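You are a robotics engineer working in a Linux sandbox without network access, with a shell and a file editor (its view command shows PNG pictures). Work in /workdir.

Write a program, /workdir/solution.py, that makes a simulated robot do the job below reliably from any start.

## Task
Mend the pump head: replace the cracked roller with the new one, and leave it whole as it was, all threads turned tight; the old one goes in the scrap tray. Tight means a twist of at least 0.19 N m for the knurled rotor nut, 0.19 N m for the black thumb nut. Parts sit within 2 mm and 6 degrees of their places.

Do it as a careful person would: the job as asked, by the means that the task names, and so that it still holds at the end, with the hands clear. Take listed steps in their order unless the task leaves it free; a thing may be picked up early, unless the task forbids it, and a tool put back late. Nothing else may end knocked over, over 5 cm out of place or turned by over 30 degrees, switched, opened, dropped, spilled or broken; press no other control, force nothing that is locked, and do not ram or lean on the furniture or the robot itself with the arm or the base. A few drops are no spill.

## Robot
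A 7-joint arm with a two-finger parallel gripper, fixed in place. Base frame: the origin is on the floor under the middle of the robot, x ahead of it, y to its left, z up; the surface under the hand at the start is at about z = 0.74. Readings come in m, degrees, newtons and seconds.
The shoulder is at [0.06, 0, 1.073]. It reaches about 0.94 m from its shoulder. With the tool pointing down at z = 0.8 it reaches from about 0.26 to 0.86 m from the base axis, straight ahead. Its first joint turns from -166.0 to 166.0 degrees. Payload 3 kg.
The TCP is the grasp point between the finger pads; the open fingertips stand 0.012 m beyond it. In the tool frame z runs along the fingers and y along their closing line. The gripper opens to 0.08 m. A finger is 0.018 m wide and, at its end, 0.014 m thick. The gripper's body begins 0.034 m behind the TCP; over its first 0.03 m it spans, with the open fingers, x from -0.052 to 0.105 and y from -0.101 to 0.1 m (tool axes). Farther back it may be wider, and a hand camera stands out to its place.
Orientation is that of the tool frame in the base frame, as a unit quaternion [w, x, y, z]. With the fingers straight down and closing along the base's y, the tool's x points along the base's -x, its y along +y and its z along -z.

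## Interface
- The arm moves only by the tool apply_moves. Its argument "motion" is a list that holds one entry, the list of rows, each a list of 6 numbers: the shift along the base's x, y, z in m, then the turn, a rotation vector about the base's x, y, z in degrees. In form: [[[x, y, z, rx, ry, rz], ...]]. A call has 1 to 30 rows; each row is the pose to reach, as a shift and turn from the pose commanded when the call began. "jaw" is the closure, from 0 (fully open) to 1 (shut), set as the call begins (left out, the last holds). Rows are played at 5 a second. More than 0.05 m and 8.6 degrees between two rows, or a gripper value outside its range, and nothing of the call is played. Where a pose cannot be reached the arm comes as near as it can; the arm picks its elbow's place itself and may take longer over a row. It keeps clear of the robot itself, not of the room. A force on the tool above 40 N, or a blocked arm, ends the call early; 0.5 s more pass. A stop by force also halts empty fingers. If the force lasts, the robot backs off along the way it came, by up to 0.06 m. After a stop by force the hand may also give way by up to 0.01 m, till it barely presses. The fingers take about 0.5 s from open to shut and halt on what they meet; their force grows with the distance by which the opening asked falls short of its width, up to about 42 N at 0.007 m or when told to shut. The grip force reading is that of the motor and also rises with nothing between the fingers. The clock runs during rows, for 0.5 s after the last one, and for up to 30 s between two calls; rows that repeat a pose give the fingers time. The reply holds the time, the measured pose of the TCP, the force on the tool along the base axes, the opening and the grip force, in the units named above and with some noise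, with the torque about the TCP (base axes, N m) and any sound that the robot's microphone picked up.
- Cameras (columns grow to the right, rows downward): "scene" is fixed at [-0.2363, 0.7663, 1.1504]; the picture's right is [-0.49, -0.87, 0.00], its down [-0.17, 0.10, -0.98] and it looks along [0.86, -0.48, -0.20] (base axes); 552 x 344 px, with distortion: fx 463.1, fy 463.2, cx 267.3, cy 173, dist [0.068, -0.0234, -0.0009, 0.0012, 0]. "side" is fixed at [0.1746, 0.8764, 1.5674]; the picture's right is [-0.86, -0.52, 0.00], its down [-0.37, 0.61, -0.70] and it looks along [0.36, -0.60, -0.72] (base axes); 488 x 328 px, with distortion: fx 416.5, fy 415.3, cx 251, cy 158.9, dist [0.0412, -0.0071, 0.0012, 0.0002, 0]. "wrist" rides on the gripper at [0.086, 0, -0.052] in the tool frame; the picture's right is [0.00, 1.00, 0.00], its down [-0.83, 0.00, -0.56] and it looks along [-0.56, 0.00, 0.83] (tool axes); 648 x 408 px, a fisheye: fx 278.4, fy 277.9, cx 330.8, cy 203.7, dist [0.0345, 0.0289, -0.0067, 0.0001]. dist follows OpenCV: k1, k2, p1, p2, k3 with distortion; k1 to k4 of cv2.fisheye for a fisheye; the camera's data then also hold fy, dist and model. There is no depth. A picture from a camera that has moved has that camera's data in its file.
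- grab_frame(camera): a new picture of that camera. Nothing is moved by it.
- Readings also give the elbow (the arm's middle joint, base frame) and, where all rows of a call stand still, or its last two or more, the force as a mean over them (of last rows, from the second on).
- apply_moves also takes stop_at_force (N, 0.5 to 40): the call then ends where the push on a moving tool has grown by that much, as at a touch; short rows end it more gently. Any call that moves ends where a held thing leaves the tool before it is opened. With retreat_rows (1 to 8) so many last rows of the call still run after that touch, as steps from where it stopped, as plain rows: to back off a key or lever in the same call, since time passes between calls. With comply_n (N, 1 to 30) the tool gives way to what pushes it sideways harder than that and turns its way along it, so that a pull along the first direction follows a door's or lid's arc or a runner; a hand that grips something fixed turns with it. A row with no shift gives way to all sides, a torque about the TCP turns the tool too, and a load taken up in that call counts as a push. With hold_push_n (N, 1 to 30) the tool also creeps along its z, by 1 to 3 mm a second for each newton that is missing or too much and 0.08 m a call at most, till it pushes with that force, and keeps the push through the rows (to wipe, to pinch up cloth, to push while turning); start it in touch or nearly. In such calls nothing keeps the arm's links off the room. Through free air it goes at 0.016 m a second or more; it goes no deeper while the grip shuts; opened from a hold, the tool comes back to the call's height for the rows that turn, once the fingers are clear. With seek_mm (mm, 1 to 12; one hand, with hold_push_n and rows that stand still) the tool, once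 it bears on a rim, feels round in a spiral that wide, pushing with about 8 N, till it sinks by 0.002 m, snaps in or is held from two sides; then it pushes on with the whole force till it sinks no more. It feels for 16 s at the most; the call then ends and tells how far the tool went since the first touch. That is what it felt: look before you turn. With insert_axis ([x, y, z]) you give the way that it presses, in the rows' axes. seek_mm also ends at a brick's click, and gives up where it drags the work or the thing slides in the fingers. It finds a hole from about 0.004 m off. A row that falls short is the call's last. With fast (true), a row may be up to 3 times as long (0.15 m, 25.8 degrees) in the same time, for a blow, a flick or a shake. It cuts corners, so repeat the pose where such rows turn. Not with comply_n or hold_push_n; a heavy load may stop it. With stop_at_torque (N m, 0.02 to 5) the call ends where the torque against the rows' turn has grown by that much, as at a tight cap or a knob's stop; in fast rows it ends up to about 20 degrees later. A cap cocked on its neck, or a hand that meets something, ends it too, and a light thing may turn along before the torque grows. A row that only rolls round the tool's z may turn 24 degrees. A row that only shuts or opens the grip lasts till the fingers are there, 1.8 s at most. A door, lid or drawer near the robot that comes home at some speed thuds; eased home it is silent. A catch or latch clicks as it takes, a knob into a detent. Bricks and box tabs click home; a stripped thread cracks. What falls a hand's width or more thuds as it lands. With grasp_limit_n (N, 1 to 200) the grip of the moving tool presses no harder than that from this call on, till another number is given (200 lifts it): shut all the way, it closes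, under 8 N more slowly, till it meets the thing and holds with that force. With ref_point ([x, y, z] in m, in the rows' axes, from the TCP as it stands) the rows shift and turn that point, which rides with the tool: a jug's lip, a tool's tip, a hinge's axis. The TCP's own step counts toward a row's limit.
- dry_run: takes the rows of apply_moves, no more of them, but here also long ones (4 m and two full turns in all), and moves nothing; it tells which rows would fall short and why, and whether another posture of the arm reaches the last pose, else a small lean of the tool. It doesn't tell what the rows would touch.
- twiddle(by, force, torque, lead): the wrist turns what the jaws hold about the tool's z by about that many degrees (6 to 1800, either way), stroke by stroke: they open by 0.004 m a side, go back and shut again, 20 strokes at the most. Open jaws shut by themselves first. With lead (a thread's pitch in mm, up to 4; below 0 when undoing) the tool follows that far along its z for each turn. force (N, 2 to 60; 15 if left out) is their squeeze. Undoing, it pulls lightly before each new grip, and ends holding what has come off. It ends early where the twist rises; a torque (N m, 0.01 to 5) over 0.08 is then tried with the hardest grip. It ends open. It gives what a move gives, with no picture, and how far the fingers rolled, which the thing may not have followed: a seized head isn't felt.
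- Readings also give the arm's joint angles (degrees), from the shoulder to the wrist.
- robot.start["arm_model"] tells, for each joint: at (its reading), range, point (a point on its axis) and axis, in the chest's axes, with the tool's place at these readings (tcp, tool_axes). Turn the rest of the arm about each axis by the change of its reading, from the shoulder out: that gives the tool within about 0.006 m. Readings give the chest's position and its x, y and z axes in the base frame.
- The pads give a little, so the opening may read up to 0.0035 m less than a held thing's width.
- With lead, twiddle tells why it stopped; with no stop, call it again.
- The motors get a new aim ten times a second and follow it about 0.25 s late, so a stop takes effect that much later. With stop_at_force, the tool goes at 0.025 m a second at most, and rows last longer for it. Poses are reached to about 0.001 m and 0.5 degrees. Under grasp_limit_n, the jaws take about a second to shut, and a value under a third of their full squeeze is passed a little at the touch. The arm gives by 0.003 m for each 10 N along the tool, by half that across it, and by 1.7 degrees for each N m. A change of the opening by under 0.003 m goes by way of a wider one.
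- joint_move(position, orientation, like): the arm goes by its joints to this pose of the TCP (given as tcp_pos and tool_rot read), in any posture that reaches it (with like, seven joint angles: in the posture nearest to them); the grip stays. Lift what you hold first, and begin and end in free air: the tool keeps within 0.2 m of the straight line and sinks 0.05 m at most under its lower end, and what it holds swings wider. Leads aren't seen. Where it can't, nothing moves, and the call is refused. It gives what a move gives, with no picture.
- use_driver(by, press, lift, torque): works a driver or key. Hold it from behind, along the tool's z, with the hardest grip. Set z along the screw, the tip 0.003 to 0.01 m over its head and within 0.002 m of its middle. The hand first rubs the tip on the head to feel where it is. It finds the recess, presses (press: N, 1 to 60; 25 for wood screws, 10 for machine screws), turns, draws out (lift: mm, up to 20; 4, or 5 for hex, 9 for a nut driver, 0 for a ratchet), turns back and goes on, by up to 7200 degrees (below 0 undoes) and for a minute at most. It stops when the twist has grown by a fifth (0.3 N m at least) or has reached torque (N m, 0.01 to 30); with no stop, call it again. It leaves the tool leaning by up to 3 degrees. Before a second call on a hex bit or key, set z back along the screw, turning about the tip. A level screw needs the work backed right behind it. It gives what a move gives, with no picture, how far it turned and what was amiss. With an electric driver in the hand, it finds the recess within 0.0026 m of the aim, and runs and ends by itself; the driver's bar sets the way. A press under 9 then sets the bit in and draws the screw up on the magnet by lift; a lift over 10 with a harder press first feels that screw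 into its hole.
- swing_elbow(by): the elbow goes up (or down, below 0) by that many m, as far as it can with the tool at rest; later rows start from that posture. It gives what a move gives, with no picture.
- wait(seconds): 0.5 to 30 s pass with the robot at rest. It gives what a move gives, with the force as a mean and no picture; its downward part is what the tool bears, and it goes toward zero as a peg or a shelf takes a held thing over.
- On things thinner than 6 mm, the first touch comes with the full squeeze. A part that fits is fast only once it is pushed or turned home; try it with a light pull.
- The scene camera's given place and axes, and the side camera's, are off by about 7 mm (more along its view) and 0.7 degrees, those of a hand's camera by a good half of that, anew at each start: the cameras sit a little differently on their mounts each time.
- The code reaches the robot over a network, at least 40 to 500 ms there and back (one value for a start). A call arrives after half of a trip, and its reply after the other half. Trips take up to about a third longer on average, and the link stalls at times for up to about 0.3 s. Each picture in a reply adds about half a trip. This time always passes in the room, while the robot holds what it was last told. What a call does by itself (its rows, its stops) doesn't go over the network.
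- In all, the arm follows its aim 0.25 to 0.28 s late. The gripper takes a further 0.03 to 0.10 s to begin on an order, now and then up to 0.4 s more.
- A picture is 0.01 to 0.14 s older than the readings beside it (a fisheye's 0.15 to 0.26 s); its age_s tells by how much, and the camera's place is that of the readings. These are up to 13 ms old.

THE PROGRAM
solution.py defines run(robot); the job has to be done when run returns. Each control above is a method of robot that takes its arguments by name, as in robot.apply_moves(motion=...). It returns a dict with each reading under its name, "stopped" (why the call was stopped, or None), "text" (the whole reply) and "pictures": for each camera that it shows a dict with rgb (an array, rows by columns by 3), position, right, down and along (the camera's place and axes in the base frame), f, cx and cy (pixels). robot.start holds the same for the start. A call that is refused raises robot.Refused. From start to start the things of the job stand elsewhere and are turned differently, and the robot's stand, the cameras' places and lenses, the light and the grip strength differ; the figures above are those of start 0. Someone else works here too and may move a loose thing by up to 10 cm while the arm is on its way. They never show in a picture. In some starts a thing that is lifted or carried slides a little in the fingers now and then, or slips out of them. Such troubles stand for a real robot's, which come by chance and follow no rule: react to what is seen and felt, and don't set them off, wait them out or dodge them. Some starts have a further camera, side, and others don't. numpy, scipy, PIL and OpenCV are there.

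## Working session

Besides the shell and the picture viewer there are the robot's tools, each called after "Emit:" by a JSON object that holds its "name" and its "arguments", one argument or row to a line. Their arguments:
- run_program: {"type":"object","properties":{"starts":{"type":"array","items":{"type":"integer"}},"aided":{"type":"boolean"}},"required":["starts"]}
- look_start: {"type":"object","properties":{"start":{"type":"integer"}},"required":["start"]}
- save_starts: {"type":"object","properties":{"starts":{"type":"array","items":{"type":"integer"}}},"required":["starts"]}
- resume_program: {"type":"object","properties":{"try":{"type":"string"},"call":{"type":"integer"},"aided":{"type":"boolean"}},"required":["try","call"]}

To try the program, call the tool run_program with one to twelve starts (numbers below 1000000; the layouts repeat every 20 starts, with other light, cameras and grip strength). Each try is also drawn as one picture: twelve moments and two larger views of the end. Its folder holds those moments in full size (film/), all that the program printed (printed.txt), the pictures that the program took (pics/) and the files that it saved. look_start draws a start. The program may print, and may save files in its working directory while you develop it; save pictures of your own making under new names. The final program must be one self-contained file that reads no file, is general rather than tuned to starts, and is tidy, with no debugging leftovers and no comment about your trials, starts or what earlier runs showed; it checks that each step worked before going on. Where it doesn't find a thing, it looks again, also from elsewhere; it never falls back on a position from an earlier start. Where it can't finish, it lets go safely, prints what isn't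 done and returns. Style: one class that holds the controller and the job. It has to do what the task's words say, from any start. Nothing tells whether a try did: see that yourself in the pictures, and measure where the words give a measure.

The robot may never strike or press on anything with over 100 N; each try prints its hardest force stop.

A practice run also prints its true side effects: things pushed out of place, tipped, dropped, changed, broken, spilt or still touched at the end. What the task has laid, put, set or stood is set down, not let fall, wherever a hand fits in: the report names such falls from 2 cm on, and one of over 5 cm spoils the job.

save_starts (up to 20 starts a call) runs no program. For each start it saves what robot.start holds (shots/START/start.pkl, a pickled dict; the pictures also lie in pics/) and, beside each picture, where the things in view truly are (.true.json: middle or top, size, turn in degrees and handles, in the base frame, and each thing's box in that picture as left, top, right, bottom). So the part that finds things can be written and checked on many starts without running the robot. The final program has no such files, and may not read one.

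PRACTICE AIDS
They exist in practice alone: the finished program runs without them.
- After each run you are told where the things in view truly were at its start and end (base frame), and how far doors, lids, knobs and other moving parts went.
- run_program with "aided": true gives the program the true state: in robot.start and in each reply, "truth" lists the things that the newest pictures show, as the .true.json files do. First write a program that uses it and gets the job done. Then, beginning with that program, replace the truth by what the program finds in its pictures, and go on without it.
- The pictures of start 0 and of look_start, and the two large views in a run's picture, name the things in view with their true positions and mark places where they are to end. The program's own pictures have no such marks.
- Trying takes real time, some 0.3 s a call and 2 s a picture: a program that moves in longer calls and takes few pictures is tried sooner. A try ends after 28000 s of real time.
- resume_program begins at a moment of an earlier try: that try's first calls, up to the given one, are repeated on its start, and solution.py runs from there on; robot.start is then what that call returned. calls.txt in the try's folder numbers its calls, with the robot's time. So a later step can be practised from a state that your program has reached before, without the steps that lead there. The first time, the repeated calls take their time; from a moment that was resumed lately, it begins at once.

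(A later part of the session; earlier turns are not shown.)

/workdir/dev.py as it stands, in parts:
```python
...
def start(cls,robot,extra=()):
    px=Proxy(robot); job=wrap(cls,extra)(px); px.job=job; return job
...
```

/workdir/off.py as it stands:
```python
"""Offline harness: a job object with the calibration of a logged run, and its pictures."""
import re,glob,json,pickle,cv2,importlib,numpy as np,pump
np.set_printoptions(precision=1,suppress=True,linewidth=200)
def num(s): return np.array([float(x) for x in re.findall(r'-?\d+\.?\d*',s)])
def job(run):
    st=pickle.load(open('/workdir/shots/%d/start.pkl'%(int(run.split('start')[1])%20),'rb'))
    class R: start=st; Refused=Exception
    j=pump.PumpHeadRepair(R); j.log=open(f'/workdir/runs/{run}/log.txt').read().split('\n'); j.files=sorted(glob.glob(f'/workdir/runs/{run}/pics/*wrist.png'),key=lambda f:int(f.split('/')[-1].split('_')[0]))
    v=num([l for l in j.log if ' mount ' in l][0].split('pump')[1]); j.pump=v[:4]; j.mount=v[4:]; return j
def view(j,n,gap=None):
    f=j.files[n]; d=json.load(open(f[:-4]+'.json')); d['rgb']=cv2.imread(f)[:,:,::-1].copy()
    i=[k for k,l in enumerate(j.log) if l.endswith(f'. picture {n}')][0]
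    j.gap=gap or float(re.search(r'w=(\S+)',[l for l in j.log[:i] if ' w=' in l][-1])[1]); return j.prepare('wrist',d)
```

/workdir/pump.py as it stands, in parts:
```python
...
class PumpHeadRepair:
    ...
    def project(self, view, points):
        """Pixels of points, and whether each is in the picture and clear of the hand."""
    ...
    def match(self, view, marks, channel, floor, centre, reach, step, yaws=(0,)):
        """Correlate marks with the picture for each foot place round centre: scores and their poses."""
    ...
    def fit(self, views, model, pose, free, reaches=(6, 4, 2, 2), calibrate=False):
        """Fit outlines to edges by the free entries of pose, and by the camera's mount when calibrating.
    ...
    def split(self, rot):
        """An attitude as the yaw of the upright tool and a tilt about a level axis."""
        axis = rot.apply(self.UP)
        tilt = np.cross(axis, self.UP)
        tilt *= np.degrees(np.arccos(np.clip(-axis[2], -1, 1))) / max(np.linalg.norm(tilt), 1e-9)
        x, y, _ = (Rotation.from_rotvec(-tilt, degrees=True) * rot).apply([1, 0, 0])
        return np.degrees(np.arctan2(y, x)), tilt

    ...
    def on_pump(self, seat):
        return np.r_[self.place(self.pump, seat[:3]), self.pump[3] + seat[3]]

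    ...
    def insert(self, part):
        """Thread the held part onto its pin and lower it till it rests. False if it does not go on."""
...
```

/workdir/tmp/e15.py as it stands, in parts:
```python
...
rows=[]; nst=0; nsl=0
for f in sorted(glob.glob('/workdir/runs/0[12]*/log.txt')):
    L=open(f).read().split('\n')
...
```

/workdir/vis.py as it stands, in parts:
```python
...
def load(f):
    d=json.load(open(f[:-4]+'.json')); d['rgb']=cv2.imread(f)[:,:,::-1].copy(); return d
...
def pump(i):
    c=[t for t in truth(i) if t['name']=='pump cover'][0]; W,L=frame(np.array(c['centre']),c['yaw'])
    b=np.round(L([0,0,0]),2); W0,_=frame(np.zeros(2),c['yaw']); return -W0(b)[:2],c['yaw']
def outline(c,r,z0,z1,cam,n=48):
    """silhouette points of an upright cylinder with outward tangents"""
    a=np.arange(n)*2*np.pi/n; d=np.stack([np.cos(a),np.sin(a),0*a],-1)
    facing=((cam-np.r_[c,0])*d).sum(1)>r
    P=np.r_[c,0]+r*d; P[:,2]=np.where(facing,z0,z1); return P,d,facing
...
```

Emit:
{"name": "run_program", "arguments": {
  "starts": [150,155,161,162,163,164,165,166],
  "aided": true
}}

```text
start 150: the program ran to its end; ended at 1005 s after 630 calls; force stops 0; side effects: none; picture: runs/033_start150/film.png
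truly, at the start (base frame, m): roller middle [0.598, 0.429, 0.831], turned -45.0 degrees; roller middle [0.555, 0.417, 0.831], turned -45.0 degrees; roller middle [0.457, 0.357, 0.753], turned -73.0 degrees; rotor plate middle [0.584, 0.414, 0.853], turned -45.0 degrees; pump cover middle [0.58, 0.41, 0.899], turned -45.0 degrees; nylon spacer middle [0.531, 0.459, 0.897], turned -45.0 degrees; nylon spacer middle [0.629, 0.361, 0.897], turned -45.0 degrees; knurled rotor nut middle [0.58, 0.41, 0.868], turned -45.0 degrees; black thumb nut middle [0.531, 0.459, 0.907], turned -45.0 degrees; black thumb nut middle [0.629, 0.361, 0.907], turned -45.0 degrees; cracked roller middle [0.587, 0.385, 0.831], turned -45.0 degrees; scrap top [0.79, 0.222, 0.744], turned -67.0 degrees
truly, at the end (base frame, m): roller middle [0.596, 0.426, 0.831], turned -45.0 degrees; roller middle [0.553, 0.415, 0.831], turned -45.0 degrees; roller middle [0.457, 0.357, 0.753], turned -73.0 degrees; rotor plate middle [0.558, 0.376, 0.829], turned 1.0 degrees; pump cover middle [0.296, 0.389, 0.751], turned -45.0 degrees; nylon spacer middle [0.48, 0.162, 0.744], turned -45.0 degrees; nylon spacer middle [0.528, 0.111, 0.744], turned -36.0 degrees; knurled rotor nut middle [0.47, 0.267, 0.746], turned -148.0 degrees; black thumb nut middle [0.382, 0.263, 0.746], turned 119.0 degrees; black thumb nut middle [0.434, 0.214, 0.746], turned 39.0 degrees; cracked roller middle [0.585, 0.383, 0.831], turned -44.0 degrees; scrap top [0.79, 0.222, 0.744], turned -67.0 degrees; spares dish middle [0.424, 0.537, 0.746], turned -39.0 degrees; roller pump middle [0.578, 0.408, 0.826], turned -45.0 degrees
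the spacer slipped out of the fingers
the rotor nut slipped out of the fingers
the rotor plate slipped out of the fingers
Stopped: the rotor plate is lost or lies where the fingers cannot get at it. Not done: take off the rotor plate; find the cracked roller; put the cracked roller in the scrap tray; fit the new roller; fit the rotor plate; fit the rotor nut; fit the cover; fit the spacer; fit the spacer; fit the thumb nut; fit the thumb nut.

start 155: the program ran to its end; ended at 476 s after 293 calls; force stops 0; side effects: none; picture: runs/033_start155/film.png
truly, at the start (base frame, m): roller middle [0.669, 0.429, 0.831], turned -45.0 degrees; roller middle [0.625, 0.417, 0.831], turned -45.0 degrees; roller middle [0.434, 0.44, 0.753], turned 13.0 degrees; rotor plate middle [0.654, 0.414, 0.853], turned -45.0 degrees; pump cover middle [0.651, 0.41, 0.899], turned -45.0 degrees; nylon spacer middle [0.602, 0.459, 0.897], turned -45.0 degrees; nylon spacer middle [0.699, 0.361, 0.897], turned -45.0 degrees; knurled rotor nut middle [0.651, 0.41, 0.868], turned -45.0 degrees; black thumb nut middle [0.602, 0.459, 0.907], turned -45.0 degrees; black thumb nut middle [0.699, 0.361, 0.907], turned -45.0 degrees; cracked roller middle [0.657, 0.385, 0.831], turned -45.0 degrees; scrap top [0.766, 0.26, 0.744], turned -72.0 degrees
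truly, at the end (base frame, m): roller middle [0.67, 0.429, 0.831], turned -44.0 degrees; roller middle [0.627, 0.417, 0.831], turned -44.0 degrees; roller middle [0.434, 0.44, 0.753], turned 13.0 degrees; rotor plate middle [0.655, 0.414, 0.853], turned -44.0 degrees; pump cover middle [0.652, 0.411, 0.899], turned -44.0 degrees; nylon spacer middle [0.607, 0.399, 0.819], turned 96.0 degrees; nylon spacer middle [0.701, 0.363, 0.897], turned -44.0 degrees; knurled rotor nut middle [0.651, 0.41, 0.868], turned -44.0 degrees; black thumb nut middle [0.452, 0.26, 0.746], turned 45.0 degrees; black thumb nut middle [0.503, 0.211, 0.746], turned 59.0 degrees; cracked roller middle [0.659, 0.386, 0.831], turned -44.0 degrees; scrap top [0.766, 0.26, 0.744], turned -72.0 degrees; spares dish middle [0.495, 0.537, 0.746], turned -39.0 degrees; roller pump middle [0.651, 0.41, 0.826], turned -44.0 degrees
the spacer slipped out of the fingers
Stopped: the spacer is lost or lies where the fingers cannot get at it. Not done: take off the spacer; take off the spacer; take off the cover; take off the rotor nut; find the rotor's angle; take off the rotor plate; find the cracked roller; put the cracked roller in the scrap tray; fit the new roller; fit the rotor plate; fit the rotor nut; fit the cover; fit the spacer; fit the spacer; fit the thumb nut; fit the thumb nut.

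start 161: the program ran to its end; ended at 2153 s after 1230 calls; force stops 0; side effects: none; picture: runs/033_start161/film.png
truly, at the start (base frame, m): roller middle [0.563, 0.393, 0.831], turned -45.0 degrees; roller middle [0.519, 0.381, 0.831], turned -45.0 degrees; roller middle [0.252, 0.548, 0.753], turned -64.0 degrees; rotor plate middle [0.548, 0.378, 0.853], turned -45.0 degrees; pump cover middle [0.544, 0.375, 0.899], turned -45.0 degrees; nylon spacer middle [0.496, 0.424, 0.897], turned -45.0 degrees; knurled rotor nut middle [0.544, 0.375, 0.868], turned -45.0 degrees; black thumb nut middle [0.496, 0.424, 0.907], turned -45.0 degrees; black thumb nut middle [0.593, 0.326, 0.907], turned -45.0 degrees; cracked roller middle [0.551, 0.35, 0.831], turned -45.0 degrees; scrap top [0.662, 0.183, 0.744], turned -43.0 degrees; roller pump middle [0.544, 0.375, 0.826], turned -45.0 degrees; scrap tray middle [0.662, 0.183, 0.751], turned -43.0 degrees
truly, at the end (base frame, m): roller middle [0.559, 0.391, 0.831], turned -48.0 degrees; roller middle [0.516, 0.381, 0.831], turned -48.0 degrees; roller middle [0.546, 0.348, 0.831], turned -109.0 degrees; rotor plate middle [0.544, 0.376, 0.853], turned -48.0 degrees; pump cover middle [0.539, 0.373, 0.899], turned -47.0 degrees; nylon spacer middle [0.587, 0.323, 0.897], turned -46.0 degrees; knurled rotor nut middle [0.54, 0.373, 0.868], turned -36.0 degrees; black thumb nut middle [0.493, 0.424, 0.907], turned -56.0 degrees; black thumb nut middle [0.587, 0.322, 0.907], turned -77.0 degrees; cracked roller middle [0.664, 0.183, 0.757], turned -47.0 degrees; scrap top [0.662, 0.183, 0.744], turned -43.0 degrees; roller pump middle [0.54, 0.373, 0.826], turned -47.0 degrees; pump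 leaflet middle [0.67, 0.598, 0.873], turned -34.0 degrees; spares dish middle [0.389, 0.502, 0.746], turned -39.0 degrees; scrap tray middle [0.662, 0.183, 0.751], turned -43.0 degrees
the spacer slipped out of the fingers
the cover slipped out of the fingers
the cracked roller slipped out of the fingers
the new roller slipped out of the fingers
the new roller slipped out of the fingers
the rotor nut slipped out of the fingers
The pump head is mended.

start 162: the program ran to its end; ended at 1932 s after 1138 calls; force stops 0; side effects: none; picture: runs/033_start162/film.png
truly, at the start (base frame, m): roller middle [0.598, 0.358, 0.831], turned -45.0 degrees; roller middle [0.555, 0.346, 0.831], turned -45.0 degrees; roller middle [0.638, 0.494, 0.753], turned -26.0 degrees; rotor plate middle [0.584, 0.343, 0.853], turned -45.0 degrees; pump cover middle [0.58, 0.339, 0.899], turned -45.0 degrees; nylon spacer middle [0.531, 0.388, 0.897], turned -45.0 degrees; nylon spacer middle [0.629, 0.291, 0.897], turned -45.0 degrees; knurled rotor nut middle [0.58, 0.339, 0.868], turned -45.0 degrees; black thumb nut middle [0.531, 0.388, 0.907], turned -45.0 degrees; black thumb nut middle [0.629, 0.291, 0.907], turned -45.0 degrees; cracked roller middle [0.587, 0.314, 0.831], turned -45.0 degrees; scrap top [0.76, 0.203, 0.744], turned -30.0 degrees
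truly, at the end (base frame, m): roller middle [0.598, 0.357, 0.831], turned -45.0 degrees; roller middle [0.555, 0.346, 0.831], turned -45.0 degrees; roller middle [0.586, 0.314, 0.831], turned -146.0 degrees; rotor plate middle [0.575, 0.34, 0.853], turned 75.0 degrees; pump cover middle [0.579, 0.339, 0.899], turned -45.0 degrees; nylon spacer middle [0.53, 0.387, 0.897], turned -43.0 degrees; nylon spacer middle [0.628, 0.291, 0.897], turned -46.0 degrees; knurled rotor nut middle [0.58, 0.339, 0.868], turned 162.0 degrees; black thumb nut middle [0.531, 0.387, 0.907], turned -66.0 degrees; black thumb nut middle [0.629, 0.29, 0.907], turned -81.0 degrees; cracked roller middle [0.762, 0.201, 0.757], turned 126.0 degrees; scrap top [0.76, 0.203, 0.744], turned -30.0 degrees; roller pump middle [0.58, 0.339, 0.826], turned -45.0 degrees; spares dish middle [0.424, 0.467, 0.746], turned -39.0 degrees; pump leaflet middle [0.7, 0.643, 0.873], turned -44.0 degrees; scrap tray middle [0.76, 0.203, 0.751], turned -30.0 degrees
the thumb nut slipped out of the fingers
the cracked roller slipped out of the fingers
the new roller slipped out of the fingers
the rotor plate slipped out of the fingers
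the cover slipped out of the fingers
the cover slipped out of the fingers
The pump head is mended.

start 163: the program ran to its end; ended at 726 s after 444 calls; force stops 0; side effects: none; picture: runs/033_start163/film.png
truly, at the start (base frame, m): roller middle [0.563, 0.464, 0.831], turned -45.0 degrees; roller middle [0.519, 0.452, 0.831], turned -45.0 degrees; roller middle [0.555, 0.259, 0.753], turned 39.0 degrees; rotor plate middle [0.548, 0.449, 0.853], turned -45.0 degrees; pump cover middle [0.544, 0.445, 0.899], turned -45.0 degrees; nylon spacer middle [0.496, 0.494, 0.897], turned -45.0 degrees; nylon spacer middle [0.593, 0.397, 0.897], turned -45.0 degrees; knurled rotor nut middle [0.544, 0.445, 0.868], turned -45.0 degrees; black thumb nut middle [0.496, 0.494, 0.907], turned -45.0 degrees; black thumb nut middle [0.593, 0.397, 0.907], turned -45.0 degrees; cracked roller middle [0.551, 0.42, 0.831], turned -45.0 degrees; scrap top [0.687, 0.285, 0.744], turned -41.0 degrees
truly, at the end (base frame, m): roller middle [0.562, 0.462, 0.831], turned -45.0 degrees; roller middle [0.519, 0.451, 0.831], turned -45.0 degrees; roller middle [0.555, 0.259, 0.753], turned 39.0 degrees; rotor plate middle [0.548, 0.448, 0.853], turned -45.0 degrees; pump cover middle [0.204, 0.421, 0.751], turned -45.0 degrees; nylon spacer middle [0.445, 0.197, 0.744], turned -49.0 degrees; nylon spacer middle [0.494, 0.145, 0.744], turned -45.0 degrees; knurled rotor nut middle [0.385, 0.347, 0.746], turned 1.0 degrees; black thumb nut middle [0.348, 0.297, 0.746], turned 129.0 degrees; black thumb nut middle [0.397, 0.248, 0.746], turned 48.0 degrees; cracked roller middle [0.551, 0.419, 0.831], turned -45.0 degrees; scrap top [0.687, 0.285,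 0.744], turned -41.0 degrees; roller pump middle [0.544, 0.444, 0.826], turned -45.0 degrees; spares dish middle [0.389, 0.573, 0.746], turned -39.0 degrees; scrap tray middle [0.687, 0.285, 0.751], turned -41.0 degrees; pump leaflet middle [0.788, 0.548, 0.873], turned -32.0 degrees
the cover slipped out of the fingers
the rotor nut slipped out of the fingers
Stopped: the rotor plate was not recognised. Not done: find the rotor's angle; take off the rotor plate; find the cracked roller; put the cracked roller in the scrap tray; fit the new roller; fit the rotor plate; fit the rotor nut; fit the cover; fit the spacer; fit the spacer; fit the thumb nut; fit the thumb nut.

start 164: the program ran to its end; ended at 919 s after 497 calls; force stops 0; side effects: none; picture: runs/033_start164/film.png
truly, at the start (base frame, m): roller middle [0.626, -0.22, 0.831], turned -90.0 degrees; roller middle [0.587, -0.197, 0.831], turned -90.0 degrees; roller middle [0.4, -0.188, 0.753], turned -105.0 degrees; rotor plate middle [0.605, -0.22, 0.853], turned -90.0 degrees; pump cover middle [0.6, -0.22, 0.899], turned -90.0 degrees; nylon spacer middle [0.6, -0.151, 0.897], turned -90.0 degrees; nylon spacer middle [0.6, -0.289, 0.897], turned -90.0 degrees; knurled rotor nut middle [0.6, -0.22, 0.868], turned -90.0 degrees; black thumb nut middle [0.6, -0.151, 0.907], turned -90.0 degrees; black thumb nut middle [0.6, -0.289, 0.907], turned -90.0 degrees; cracked roller middle [0.587, -0.243, 0.831], turned -90.0 degrees; scrap top [0.524, -0.46, 0.744], turned -70.0 degrees
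truly, at the end (base frame, m): 
the thumb nut slipped out of the fingers
the rotor plate slipped out of the fingers
Stopped: the rotor plate is lost or lies where the fingers cannot get at it. Not done: take off the rotor plate; find the cracked roller; put the cracked roller in the scrap tray; fit the new roller; fit the rotor plate; fit the rotor nut; fit the cover; fit the spacer; fit the spacer; fit the thumb nut; fit the thumb nut.

start 165: the program ran to its end; ended at 2193 s after 1296 calls; force stops 0; side effects: rp worn was dropped, not set down; picture: runs/033_start165/film.png
truly, at the start (base frame, m): roller middle [0.563, 0.464, 0.831], turned -45.0 degrees; roller middle [0.519, 0.452, 0.831], turned -45.0 degrees; roller middle [0.463, 0.616, 0.753], turned 74.0 degrees; rotor plate middle [0.548, 0.449, 0.853], turned -45.0 degrees; pump cover middle [0.544, 0.445, 0.899], turned -45.0 degrees; nylon spacer middle [0.496, 0.494, 0.897], turned -45.0 degrees; nylon spacer middle [0.593, 0.397, 0.897], turned -45.0 degrees; knurled rotor nut middle [0.544, 0.445, 0.868], turned -45.0 degrees; black thumb nut middle [0.496, 0.494, 0.907], turned -45.0 degrees; black thumb nut middle [0.593, 0.397, 0.907], turned -45.0 degrees; cracked roller middle [0.551, 0.42, 0.831], turned -45.0 degrees; scrap top [0.647, 0.283, 0.744], turned -48.0 degrees
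truly, at the end (base frame, m): roller middle [0.562, 0.464, 0.831], turned -44.0 degrees; roller middle [0.519, 0.452, 0.831], turned -45.0 degrees; roller middle [0.551, 0.421, 0.831], turned -121.0 degrees; rotor plate middle [0.548, 0.449, 0.853], turned -45.0 degrees; pump cover middle [0.545, 0.446, 0.899], turned -45.0 degrees; nylon spacer middle [0.495, 0.494, 0.897], turned 7.0 degrees; nylon spacer middle [0.594, 0.397, 0.897], turned -46.0 degrees; knurled rotor nut middle [0.544, 0.446, 0.868], turned -166.0 degrees; black thumb nut middle [0.495, 0.494, 0.907], turned -81.0 degrees; black thumb nut middle [0.593, 0.397, 0.907], turned 24.0 degrees; cracked roller middle [0.629, 0.268, 0.755], turned 173.0 degrees; scrap top [0.647, 0.283, 0.744], turned -47.0 degrees; roller pump middle [0.544, 0.446, 0.826], turned -45.0 degrees; spares dish middle [0.389, 0.573, 0.746], turned -39.0 degrees; pump leaflet middle [0.735, 0.625, 0.873], turned -61.0 degrees; scrap tray middle [0.647, 0.283, 0.751], turned -47.0 degrees
the thumb nut slipped out of the fingers
the spacer slipped out of the fingers
the spacer slipped out of the fingers
the cracked roller slipped out of the fingers
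Not done: put the cracked roller in the scrap tray (the cracked roller is lost or lies where the fingers cannot get at it).
the rotor plate slipped out of the fingers
the rotor nut slipped out of the fingers
the cover slipped out of the fingers
the spacer slipped out of the fingers
The pump head is mended.

start 166: the program ran to its end; ended at 940 s after 540 calls; force stops 0; side effects: none; picture: runs/033_start166/film.png
truly, at the start (base frame, m): roller middle [0.634, 0.393, 0.831], turned -45.0 degrees; roller middle [0.59, 0.381, 0.831], turned -45.0 degrees; roller middle [0.497, 0.3, 0.753], turned -145.0 degrees; rotor plate middle [0.619, 0.378, 0.853], turned -45.0 degrees; pump cover middle [0.615, 0.375, 0.899], turned -45.0 degrees; nylon spacer middle [0.566, 0.424, 0.897], turned -45.0 degrees; nylon spacer middle [0.664, 0.326, 0.897], turned -45.0 degrees; knurled rotor nut middle [0.615, 0.375, 0.868], turned -45.0 degrees; black thumb nut middle [0.566, 0.424, 0.907], turned -45.0 degrees; black thumb nut middle [0.664, 0.326, 0.907], turned -45.0 degrees; cracked roller middle [0.622, 0.35, 0.831], turned -45.0 degrees; scrap top [0.709, 0.192, 0.744], turned -59.0 degrees
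truly, at the end (base frame, m): roller middle [0.633, 0.391, 0.831], turned -45.0 degrees; roller middle [0.59, 0.38, 0.831], turned -41.0 degrees; roller middle [0.497, 0.3, 0.753], turned -145.0 degrees; rotor plate middle [0.57, 0.348, 0.821], turned -25.0 degrees; pump cover middle [0.332, 0.353, 0.751], turned -45.0 degrees; nylon spacer middle [0.515, 0.127, 0.744], turned -42.0 degrees; nylon spacer middle [0.563, 0.076, 0.744], turned -45.0 degrees; knurled rotor nut middle [0.453, 0.277, 0.746], turned 20.0 degrees; black thumb nut middle [0.418, 0.227, 0.746], turned 46.0 degrees; black thumb nut middle [0.467, 0.176, 0.746], turned 20.0 degrees; cracked roller middle [0.622, 0.348, 0.831], turned -45.0 degrees; scrap top [0.709, 0.192, 0.744], turned -59.0 degrees; spares dish middle [0.46, 0.502, 0.746], turned -39.0 degrees; roller pump middle [0.615, 0.373, 0.826], turned -45.0 degrees
the thumb nut slipped out of the fingers
the rotor plate slipped out of the fingers
Stopped: the rotor plate is lost or lies where the fingers cannot get at it. Not done: take off the rotor plate; find the cracked roller; put the cracked roller in the scrap tray; fit the new roller; fit the rotor plate; fit the rotor nut; fit the cover; fit the spacer; fit the spacer; fit the thumb nut; fit the thumb nut.
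```

```bash
cd /workdir && grep -A28 '> find_rotor_angle' runs/033_start163/log.txt | cut -c1-170; grep -E ' pump \[' runs/033_start163/log.txt | tail -5; cat > tmp/e25.py <<'P'
import sys; sys.path.insert(0,'/workdir')
import off,cv2,numpy as np,re
j=off.job('033_start163'); L=j.log; i=next(k for k,l in enumerate(L) if '> find_rotor_angle' in l)
j.pump=off.num([x for x in L[:i] if re.search(r' pump \[',x)][-1].split('pump')[1])[:4]
ims=[]
for n in [int(l.split()[-1]) for l in L[i:] if '. picture' in l]:
    v=off.view(j,n)
    s,ps=j.match(v,j.plate.marks,j.RED,0.15,j.on_pump(j.plate.seat),4,1,j.pump[3]+np.arange(0,120,3))
    b=ps.reshape(-1,4)[s.argmax()]
    print(n,s.max(),b,j.fit([v],j.plate.outline[:1],np.r_[j.on_pump(j.plate.seat)[:3],b[3]],(0,1,3),(4,3,2)))
    p,_=j.project(v,j.on_pump(j.plate.seat)[None,:3]); ims.append(cv2.resize(cv2.getRectSubPix(v['rgb'].astype(np.uint8),(200,200),tuple(map(float,p[0]))),(480,480),interpolation=cv2.INTER_CUBIC))
cv2.imwrite('tmp/b163.png',np.hstack(ims)[:,:,::-1])
P
python3 tmp/e25.py
```

```text
 426  711.6  > find_rotor_angle
 427  712.4   . apply 9  [ -43.7 -182.6   30.4] j7=-163 F=[-0.5 -0.9  0.6] Mz=0.02 w=35.6   
 428  713.3   . apply 9  [ -43.9 -185.1   39.8] j7=-162 F=[-0.2 -0.3  0.3] Mz=-0.02 w=35.6   
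 429  714.1   . apply 9  [ -43.  -183.1   43.1] j7=-163 F=[-0.6 -0.6  0.2] Mz=0.0 w=35.6   
 430  715.3   . wait  {'seconds': 0.6} [ -43.  -183.1   43. ] j7=-163 F=[-0.1  0.2 -0.1] Mz=0.0 w=35.6   [  37   41   15  106  162  -33 -163]
 431  715.3   . picture 63
 432  716.3   . apply 8  [ -42.6 -184.2   53.4] j7=-162 F=[ 0.3 -0.2  0.3] Mz=-0.02 w=35.6   
 433  717.3   . apply 8  [ -43.3 -186.3   63.9] j7=-163 F=[ 0.3 -0.3 -0.3] Mz=0.05 w=35.6   
 434  718.1   . apply 9  [ -42.3 -184.2   65.7] j7=-162 F=[ 0.3 -0.6 -0.2] Mz=-0.01 w=35.6   
 435  719.3   . wait  {'seconds': 0.6} [ -42.3 -184.3   65.7] j7=-162 F=[-0.  -0.2 -0.2] Mz=-0.04 w=35.6   [  36   37   16  109  162  -33 -162]
 436  719.3   . picture 64
 437  720.3   . apply 7  [ -42.7 -185.2   70.5] j7=-162 F=[ 0.4  0.3 -0.1] Mz=-0.01 w=35.6   
 438  721.1   . apply 7  [ -42.5 -185.7   75.8] j7=-162 F=[0.4 0.3 0. ] Mz=-0.02 w=35.6   
 439  721.9   . apply 8  [ -41.6 -184.1   77.2] j7=-162 F=[-0.3 -0.1 -0.2] Mz=0.04 w=35.6   
 440  723.1   . wait  {'seconds': 0.6} [ -41.5 -184.    77.3] j7=-162 F=[-0.1 -0.   0. ] Mz=-0.02 w=35.6   [  34   35   17  110  162  -33 -162]
 441  723.1   . picture 65
 441  723.1  ! find_rotor_angle RuntimeError('the rotor plate was not recognised')
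 441  723.1  > withdraw
 442  724.1   . apply 7  [ -41.7 -184.9   81.9] j7=-162 F=[ 1.2 -0.3 -1.6] Mz=0.01 w=35.6   
 443  725.0   . apply 7  [ -42.  -186.5   87.4] j7=-162 F=[ 0.7  0.3 -0.1] Mz=0.0 w=35.6   
 444  725.8   . apply 8  [ -41.1 -187.2   91.4] j7=-162 F=[0.6 0.7 1.2] Mz=0.04 w=35.6   
 444  725.8  < withdraw = None cpu 0.0
 263  422.4    pump [544.2 443.8 739.5 315. ]
 312  507.2   pump [544.2 443.8 739.5 315. ]
 321  516.4    pump [544.2 443.8 739.5 315. ]
 374  623.4    pump [544.2 443.8 739.5 315. ]
 382  634.2     pump [544.2 443.8 739.5 315. ]
63 0.0 [540.2 439.8 844.    0. ] (array([544.2, 443.8, 844. ,   0. ]), np.float64(0.0))
64 0.0 [540.2 439.8 844.    0. ] (array([544.2, 443.8, 844. ,   0. ]), np.float64(0.0))
65 0.0 [540.2 439.8 844.    0. ] (array([544.2, 443.8, 844. ,   0. ]), np.float64(0.0))
```

View /workdir/tmp/b163.png

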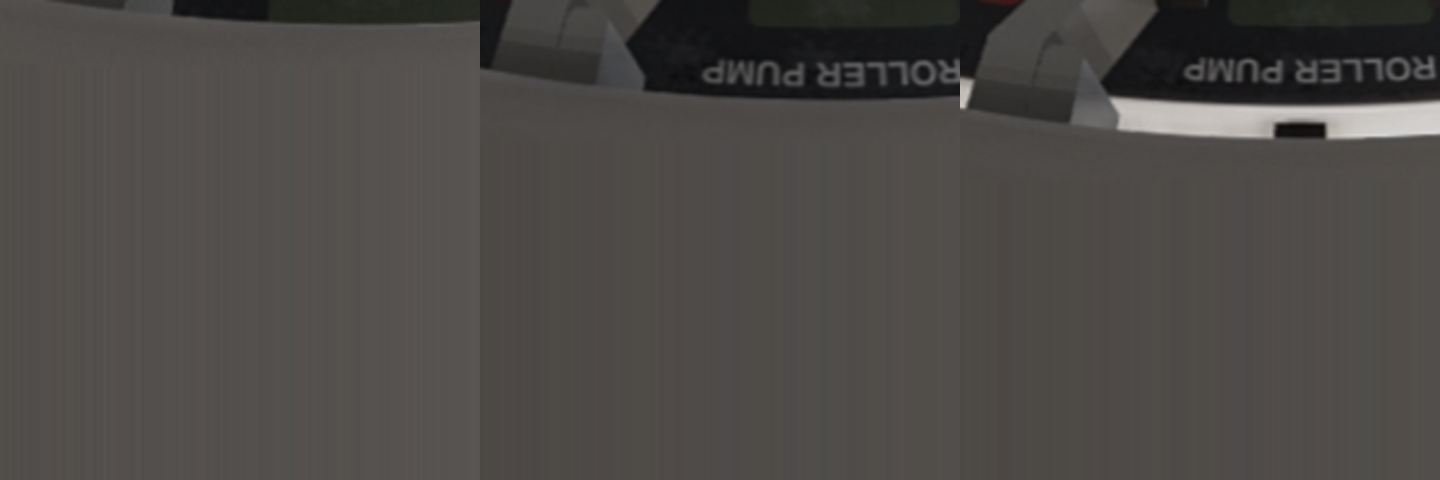

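```bash
cd /workdir && awk '$1>=383 && $1<=428' runs/033_start163/log.txt | grep -v picture | cut -c1-190; python3 - <<'P'
import pickle
st=pickle.load(open('/workdir/shots/3/start.pkl','rb')); m=st['arm_model']
for k,v in m.items(): print(k,v)
P
```

```text
 383  635.8     . apply 4  [ 95.   -1.7 241.7] j7=-10 F=[0.6 0.1 1.1] Mz=0.05 w=10.1   
 384  637.0     . wait  {'seconds': 0.6} [ 94.7  -1.6 241.7] j7=-10 F=[-0.1 -0.1 -0. ] Mz=0.0 w=10.1   [ 33  25   2  97  -1  58 -10]
 386  639.3     . apply 7  [-95.    0.6 240.4] j7=7 F=[0.  0.2 0.4] Mz=-0.01 w=10.1   
 387  640.5     . wait  {'seconds': 0.6} [-94.6   0.6 240.6] j7=7 F=[-0.1 -0.  -0.1] Mz=-0.01 w=10.1   [47 24  4 98 -2 57  7]
 388  640.5    < find_on_pump rotor nut = None cpu 0.7
 388  640.5    > pick_up rotor nut 3 postures
 388  640.5     > approach rotor nut 3 postures ()
 389  643.0      . apply 5  [ -28.4 -108.2  216.7] j7=0 F=[-1.  -0.4 -0.1] Mz=0.03 w=10.1   
 390  644.2      . wait  {'seconds': 0.6} [ -28.3 -108.1  216.8] j7=0 F=[ 0.1 -0.  -0. ] Mz=-0.01 w=10.1   [ 42   9   3 126  -1  46   0]
 391  644.2      < candidates rotor nut = ([444.8 386.3 739.5 315. ]) cpu 0.0
 391  644.2      < recognise = (rotor nut, [445.7 386.9 739.5 315. ]) cpu 0.2
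 391  644.2      < stance rotor nut = (599.99, -30) cpu 0.1
 391  644.2      > free_spot rotor nut
 392  646.3       . apply 5  [ -22.2 -226.2  215. ] j7=-2 F=[0.5 0.3 0.5] Mz=0.02 w=10.1   
 393  647.5       . wait  {'seconds': 0.6} [ -22.3 -225.9  215.1] j7=-2 F=[ 0.1 -0.1 -0.4] Mz=0.01 w=10.1   [ 41  -9   3 149   1  41  -2]
 394  647.5      < free_spot rotor nut = [388.2 350.9 739.5 315. ] cpu 0.1
 395  649.6      . apply 6 {'jaw': 0.55} [ -30.  -110.2  215.5] j7=-56 F=[-1.6 -0.2 -0.9] Mz=0.0 w=35.7   
 396  656.2      . apply 30 {'stop_at_force': 4} [ -29.1 -110.4   80.8] j7=-124 F=[-0.3  0.5 -0.1] Mz=0.01 w=35.7   
 397  657.6      . apply 4 {'stop_at_force': 4} [ -29.8 -110.5   72. ] j7=-127 F=[ 0.2 -0.3  0.6] Mz=0.01 w=35.7   
 398  658.9      . wait  {'seconds': 0.6} [ -29.8 -110.5   72. ] j7=-127 F=[-0.2  0.2  0.1] Mz=0.0 w=35.7   [  46   28    6  124  118    2 -127]
 399  658.9      < recognise = (rotor nut, [445.6 386.6 740.5 315. ]) cpu 0.6
 399  658.9      < recognise = (rotor nut, [446.4 388.  739.5 315. ]) cpu 0.0
 399  658.9     < approach rotor nut = (rotor nut, 599.99, -30) cpu 1.1
 399  658.9     T approach rotor nut rotor nut [ -29.6 -108.6    0. ] err [ 1.4  1.  -0.5] tilt 0
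 399  658.9     > grasp rotor nut [446.4 388.  760.5] rot
 400  662.7      . apply 12 {'stop_at_force': 4} [ -30.3 -109.3   31.5] j7=-135 F=[ 0.2  0.1 -0.1] Mz=0.01 w=35.7   
 401  663.9      . apply 3 {'stop_at_force': 5} [ -29.3 -108.7   31.3] j7=-135 F=[-0.4 -0.8  0. ] Mz=-0.02 w=35.7   
 402  665.6      . apply 5 {'stop_at_force': 4} [ -29.8 -108.3   20. ] j7=-136 F=[-0.8 -0.4 -0.8] Mz=0.01 w=35.7   
 403  666.8      . apply 2 {'jaw': 1.0} [ -29.8 -108.3   19.9] j7=-136 F=[0.2 0.1 0.1] Mz=0.01 w=24.1   
 403  666.8     < grasp rotor nut = True cpu 0.0
 403  666.8     > park
 403  666.8      > carry [388.4 351.1 759.4] rot
 404  670.2       . apply 14  [ -29.1 -107.8  203.6] j7=-60 F=[-0.1  0.  -1. ] Mz=0.04 w=24.1   
 405  672.4       . apply 7  [ -46.4 -175.4  121.7] j7=-128 F=[ 0.2  0.3 -0.5] Mz=0.0 w=24.1   
 405  672.4      < carry = None cpu 0.0
 405  672.4      > put_down [388.4 351.1 759.4]
 406  678.0       . apply 25 {'stop_at_force': 4} [ -44.3 -175.7   27.6] j7=-131 F=[-0.6  1.  -1.5] Mz=-0.02 w=24.1   
 407  680.0       . apply 16 {'stop_at_force': 3} [ -43.6 -177.3   20.1] j7=-131 F=[ 0.3 -0.5  0.2] Mz=0.04 w=24.1 r 7: TOUCH  
 408  681.2       . apply 2 {'jaw': 0.55} [ -44.1 -176.8   20.2] j7=-131 F=[-0.1  0.1  0. ] Mz=-0.03 w=35.2   
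 408  681.2      < put_down = True cpu 0.0
 408  681.2     < park = None cpu 0.0
 408  681.2     > approach rotor nut 3 postures ()
 409  684.1      . apply 9  [ -43.7 -176.7  215.6] j7=-131 F=[-1.  -0.5  0.2] Mz=0.01 w=35.2   
 410  685.4      . apply 5  [ -45.4 -176.6  214.8] j7=-162 F=[-0.2  1.  -0.2] Mz=0.0 w=35.2   
 411  686.7      . wait  {'seconds': 0.6} [ -45.5 -176.6  214.7] j7=-162 F=[-0.1  0.3  0.1] Mz=0.01 w=35.2   [  22   15   30  117  164  -33 -162]
 412  686.7      < candidates rotor nut = ([386.7 347.9 739.5 315. ]) cpu 0.0
 412  686.7      < recognise = (rotor nut, [387.4 348.1 739.5 315. ]) cpu 0.3
 412  686.7      < stance rotor nut = (584.99, 0) cpu 0.1
 413  688.1      . apply 4 {'jaw': 0.55} [ -45.3 -176.5  213.9] j7=-162 F=[ 0.3 -1.2 -0.9] Mz=0.01 w=35.2   
 414  691.5      . apply 30 {'stop_at_force': 4} [ -44.4 -179.4  154.5] j7=-162 F=[-0.2 -1.2  0.3] Mz=0.0 w=35.2   
 415  692.7      . wait  {'seconds': 0.6} [ -44.4 -179.4  155.4] j7=-162 F=[-0.1  0.1  0.1] Mz=-0.01 w=35.2   [  31   23   21  115  163  -33 -162]
 416  692.7      < recognise = (rotor nut, [387.4 348.1 739.8 315. ]) cpu 0.5
 416  692.7      < recognise = (rotor nut, [387.5 348.2 739.5 315. ]) cpu 0.0
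 416  692.7     < approach rotor nut = (rotor nut, 584.99, 0) cpu 0.9
 416  692.7     T approach rotor nut rotor nut [ -43.2 -178.4    0. ] err [ 0.5  0.2 -0.5] tilt 0
 416  692.7     > grasp rotor nut [387.5 348.2 757.5] rot
 417  699.7      . apply 30 {'stop_at_force': 4} [ -44.  -180.6   47.6] j7=-162 F=[0.1 0.7 0.3] Mz=-0.01 w=35.2   
 418  700.5      . apply 4 {'stop_at_force': 4} [ -44.1 -181.2   42.2] j7=-162 F=[0.3 0.  0. ] Mz=0.0 w=35.2   
 419  701.8      . apply 3 {'stop_at_force': 5} [ -43.3 -178.5   42.2] j7=-162 F=[ 0.5 -0.1 -0.8] Mz=0.03 w=35.2   
 420  704.3      . apply 9 {'stop_at_force': 4} [ -42.8 -180.5   18.5] j7=-164 F=[-0.5 -0.8 -1.1] Mz=0.03 w=35.2   
 421  705.7      . apply 2 {'jaw': 1.0} [ -42.8 -180.5   18.4] j7=-164 F=[-0.1  0.1  0.1] Mz=0.01 w=24.2   
 421  705.7     < grasp rotor nut = True cpu 0.0
 421  705.7    < pick_up rotor nut = True cpu 2.1
 421  705.7   < retrieve rotor nut = None cpu 2.7
 421  705.7   > park
 421  705.7    > carry [387.1 349.7 757.9] rot
 422  706.5     . apply 5  [ -42.8 -180.5   18.4] j7=-164 F=[-0.3  0.3  0. ] Mz=-0.01 w=24.2   
 423  707.3     . apply 4  [ -42.3 -182.4   26.8] j7=-164 F=[ 0.6 -0.2 -0.5] Mz=0.02 w=24.2   
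 423  707.3    < carry = None cpu 0.0
 423  707.3    > put_down [387.1 349.7 757.9]
 424  708.3     . apply 3 {'stop_at_force': 4} [ -43.5 -182.2   26.7] j7=-164 F=[ 0.1 -0.2  0.1] Mz=-0.02 w=24.2   
 425  710.4     . apply 15 {'stop_at_force': 3} [ -43.3 -182.2   18.5] j7=-163 F=[-0.3  0.6  0.5] Mz=-0.01 w=24.2 r 7: TOUCH  
 426  711.6     . apply 2 {'jaw': 0.55} [ -43.7 -182.2   18.7] j7=-163 F=[0.2 0.1 0.1] Mz=0.03 w=35.6   
 426  711.6    < put_down = True cpu 0.0
 426  711.6   < park = None cpu 0.0
 426  711.6  < remove rotor nut = None cpu 3.1
 426  711.6  > find_rotor_angle
 427  712.4   . apply 9  [ -43.7 -182.6   30.4] j7=-163 F=[-0.5 -0.9  0.6] Mz=0.02 w=35.6   
 428  713.3   . apply 9  [ -43.9 -185.1   39.8] j7=-162 F=[-0.2 -0.3  0.3] Mz=-0.02 w=35.6   
at [22.0, -23.86, 1.32, 133.71, 0.57, 70.14, 23.0]
range [[-164.0, 164.0], [-99.0, 99.0], [-164.0, 164.0], [6.0, 174.0], [-164.0, 164.0], [-33.0, 179.0], [-209.0, 119.0]]
point [[0.06, 0.0, 0.0], [0.06, 0.0, 0.0], [-0.0585, -0.0479, 0.289], [0.0107, -0.0179, 0.3224], [0.3686, 0.135, 0.2695], [0.3686, 0.135, 0.2695], [0.4496, 0.1694, 0.1625]]
axis [[0.0, 0.0, 1.0], [-0.3746, 0.9272, 0.0], [-0.375, -0.1515, 0.9146], [-0.394, 0.9191, -0.0093], [0.8657, 0.3677, -0.3397], [-0.3909, 0.9204, 0.0], [0.0001, 0.0, -1.0]]
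slides [False, False, False, False, False, False, False]
tcp [0.4496, 0.1694, 0.0625]
tool_axes [[-1.0, -0.0002, -0.0001], [-0.0002, 1.0, 0.0], [0.0001, 0.0, -1.0]]
```

```bash
cd /workdir && python3 - <<'P'
import glob,re,numpy as np
for f in sorted(glob.glob('runs/02[5-9]*/log.txt')+glob.glob('runs/03*/log.txt')):
    J=[]
    for l in open(f):
        m=re.search(r'\[([-\d ]+)\]\s*$',l)
        if m and (' wait ' in l or ' joint ' in l):
            a=[int(x) for x in m[1].split()]
            if len(a)==7: J.append([int(l.split()[0])]+a)
    J=np.array(J)
    if len(J) and (abs(J[:,5])>75).any():
        bad=J[abs(J[:,5])>75]; print(f.split('/')[1],len(bad),'of',len(J),'first',bad[0],'last',bad[-1], 'end',J[-1,0])
P
```

```text
028_start138 1 of 138 first [ 424   54   24   18  131 -133    5  -55] last [ 424   54   24   18  131 -133    5  -55] end 971
030_start144 3 of 181 first [ 698  -10   22  -14  135  107   17 -125] last [ 731   18   29  -43  137  108   28 -119] end 1147
032_start150 1 of 96 first [ 472   33   28   14  124   99    2 -116] last [ 472   33   28   14  124   99    2 -116] end 550
032_start155 1 of 233 first [238  31  36  12 115  83  -4 -90] last [238  31  36  12 115  83  -4 -90] end 1390
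033_start161 1 of 179 first [ 237   50   26   -7  127  132    4 -131] last [ 237   50   26   -7  127  132    4 -131] end 1223
033_start163 6 of 65 first [ 398   46   28    6  124  118    2 -127] last [ 440   34   35   17  110  162  -33 -162] end 440
033_start165 1 of 213 first [ 849   17   27   25  131 -101   22  -63] last [ 849   17   27   25  131 -101   22  -63] end 1289
```

```bash
cd /workdir && sed -i "s#runs/0\[12\]\*/log.txt#runs/0[123]*/log.txt#" tmp/e15.py && python3 tmp/e15.py | cut -c1-130
```

```text
013 25 rem thumb nut put_down 14.8s  34.6 -245.5 32.4      T approach thumb nut  yaw err -118.0 tilt 0
013 37 rem cracked r find_tra  9.1s 273.2 -53.5 214.1      ! remove RuntimeError('the cracked roller was not found')
023 102 rem thumb nut put_down 14.4s  -34.4 -241.7 26.2     T approach thumb nut thumb nut [ -34.9 -240.5 0. ]  tilt 0
023 102 rem spacer    take_off  3.2s -67.6 0.6 193.         < feel spacer = 0.92 
023 102 ins rotor nut carry     3.1s  -44.8 -171.5 151.9    T approach rotor nut inverted [ -81.5 -180.7 0. ]  tilt 180
023 102 ins rotor nut carry     2.2s  262.5 -202.6 64.9     T approach rotor nut inverted [ 291.6 -209.2 0. ]  tilt 180
023 102 ins rotor nut stand_up  1.7s  292. -205.8 30.5      T approach rotor nut inverted [ 287.8 -209.4 0. ]  tilt 180
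023 105 ins cover     carry     2.4s -186.6 -213.4 136.6    T approach cover cover [-136.4 -164.5 0. ]  tilt 0
023 108 rem rotor pla carry     8.3s  40.1 -172.7 152.5     T approach rotor plate rotor plate [ -36.9 -146. 0. ]  tilt 180
023 117 rem rotor nut put_down 14.1s  -44.9 -176.8 78.6     T approach rotor nut rotor nut [ -45.9 -175.9 0. ]  tilt 0
023 117 ins cover     carry     1.7s -369.7 -216.5 65.4     T approach cover cover [-366.2 -215.3 0. ]  tilt 0
023 117 ins thumb nut carry     2.0s  -35.4 -244.3 95.7     T approach thumb nut thumb nut [ -34.6 -249.9 0. ]  tilt 0
025 129 ins new rolle put_down 14.4s  123.5 -175.4 60.7     T approach new roller new roller [ 121.9 -174.7 0. ]  tilt 0
025 129 ins rotor pla carry     6.7s  74.6 -150.6 193.5     < feel rotor plate = 4.40 
025 129 ins rotor pla carry     3.2s  72.2 -160.8 168.4     < feel rotor plate = 4.50 
028 131 rem thumb nut carry     9.7s  35.1 -243.1 62.5      T approach thumb nut thumb nut [ 39.8 -241.2 0. ]  tilt 0
028 131 rem thumb nut put_down  5.9s  37.7 -244.4 33.       T approach thumb nut thumb nut [ 28.6 -246.5 0. ]  tilt 0
028 131 ins rotor nut carry     2.2s  -44. -175.9 68.1      T approach rotor nut inverted [ -4.2 -192.7 0. ]  tilt 180
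028 131 ins rotor nut carry     2.3s  260. -200.5 66.2      T approach rotor nut inverted [ 300. -200.7 0. ]  tilt 180
028 134 rem spacer    carry     6.9s  149.1 -181.4 92.6     T approach spacer spacer [ 125.4 -125. 0. ]  tilt 0
028 135 ins rotor pla carry     1.6s  39.1 -172. 68.8       T approach rotor plate rotor plate [ 39.4 -170. 0. ]  tilt 0
028 135 ins rotor nut carry     1.7s  -45.5 -174.9 68.5     T approach rotor nut rotor nut [ -46.5 -173.3 0. ]  tilt 0
028 137 rem thumb nut carry     6.8s  -44.6 -179. 126.6     T approach thumb nut thumb nut [ -47.4 -130.1 0. ]  tilt 0
028 137 rem thumb nut carry     8.7s  35.2 -244.1 61.1      T approach thumb nut thumb nut [ 36. -234.4 0. ]  tilt 0
028 137 ins thumb nut carry     5.9s  63.3 -43.7 185.1      T approach thumb nut thumb nut [ 57. -94.4 0. ]  tilt 0
028 138 ins spacer    carry     5.4s  3.7 -104.5 154.7      T approach spacer lying [ 39.7 -147.9 0. ]  tilt 90
028 138 ins spacer    carry    94.3s  38.8 -147.8 183.5     T approach spacer spacer [ 152. -118.2 0. ]  tilt 0
028 141 rem rotor nut carry     7.4s  -40.9 -157.4 85.5     T approach rotor nut rotor nut [ -34.6 -139. 0. ]  tilt 0
029 142 ins cover     carry     1.7s -184.4 -215.1 66.7     T approach cover cover [-179.9 -215.2 0. ]  tilt 0
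029 144 rem cover     take_off  2.7s  -0.4 0.9 197.1        < feel cover = 0.45 
029 144 rem cover     take_off  1.9s  0.2 0.5 183.          < feel cover = 0.65 
029 145 rem thumb nut carry     7.6s  39. -211.8 69.9       T approach thumb nut thumb nut [ -4.4 -171.4 0. ]  tilt 0
029 148 rem cover     take_off  3.2s  0.4 0.7 196.1         < feel cover = 0.39 
029 148 rem cover     carry     6.2s  -90.9 -104.8 201.9    T approach cover cover [ -97. -165.8 0. ]  tilt 0
029 148 rem rotor pla take_off  3.1s  -0.4 -0.2 154.5       < feel rotor plate = 0.49 
029 148 rem rotor pla carry     7.2s  32.6 -149.6 100.6     T approach rotor plate rotor plate [ 39. -124.7 0. ]  tilt 0
029 148 ins new rolle carry     5.1s  41.4 -179.7 94.1      T approach new roller new roller [ 41.2 -176. 0. ]  tilt 0
029 148 ins rotor nut carry     2.2s  -45.4 -176.2 67.9     T approach rotor nut inverted [ -73.7 -193.5 0. ]  tilt 180
029 149 rem thumb nut put_down 10.8s  -35.3 -241.5 42.6     T approach thumb nut thumb nut [ -35.7 -242. 0. ]  tilt 0
029 149 rem spacer    carry     7.9s  175.9 -245.7 60.1     T approach spacer spacer [ 154.3 -195.8 0. ]  tilt 0
029 159 rem thumb nut put_down 11.1s  35.1 -242.8 36.4      T approach thumb nut thumb nut [ 36.3 -241.9 0. ]  tilt 0
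029 159 rem cover     carry     2.8s  -41. -144.3 141.7     T approach cover cover [ -35.4 -144. 0. ]  tilt 0
029 160 rem cover     take_off  2.9s  0.3 0.2 197.2         < feel cover = 0.75 
030 145 rem thumb nut carry     9.3s  -36.2 -245.5 61.4     T approach thumb nut thumb nut [ -38.6 -218.9 0. ]  tilt 0
030 145 rem rotor nut free_spo 16.5s  -44.2 -175.9 187.4    T approach rotor nut rotor nut [ -43.2 -175.3 0. ]  tilt 0
030 159 ins rotor nut carry     4.9s  -24.5 -102.2 148.8    T approach rotor nut rotor nut [ -30.5 -133.8 0. ]  tilt 0
032 155 ins spacer    carry     4.4s  115.7 -108.4 150.1    T approach spacer lying [ 172. -171.6 0. ]  tilt 90
033 150 rem rotor nut carry     4.7s  -8.9 -34.4 160.8      T approach rotor nut rotor nut [ 42. -100.9 0. ]  tilt 0
033 162 rem thumb nut carry     8.3s  34.7 -246. 61.9       T approach thumb nut thumb nut [ 33.9 -246.2 0. ]  tilt 0
033 162 ins cover     carry     1.7s -185.7 -212.7 67.3     T approach cover cover [-184.8 -213.7 0. ]  tilt 0
033 166 rem thumb nut carry     8.5s  36. -244.4 62.6       T approach thumb nut thumb nut [ 37.3 -243.9 0. ]  tilt 0
116 26
```

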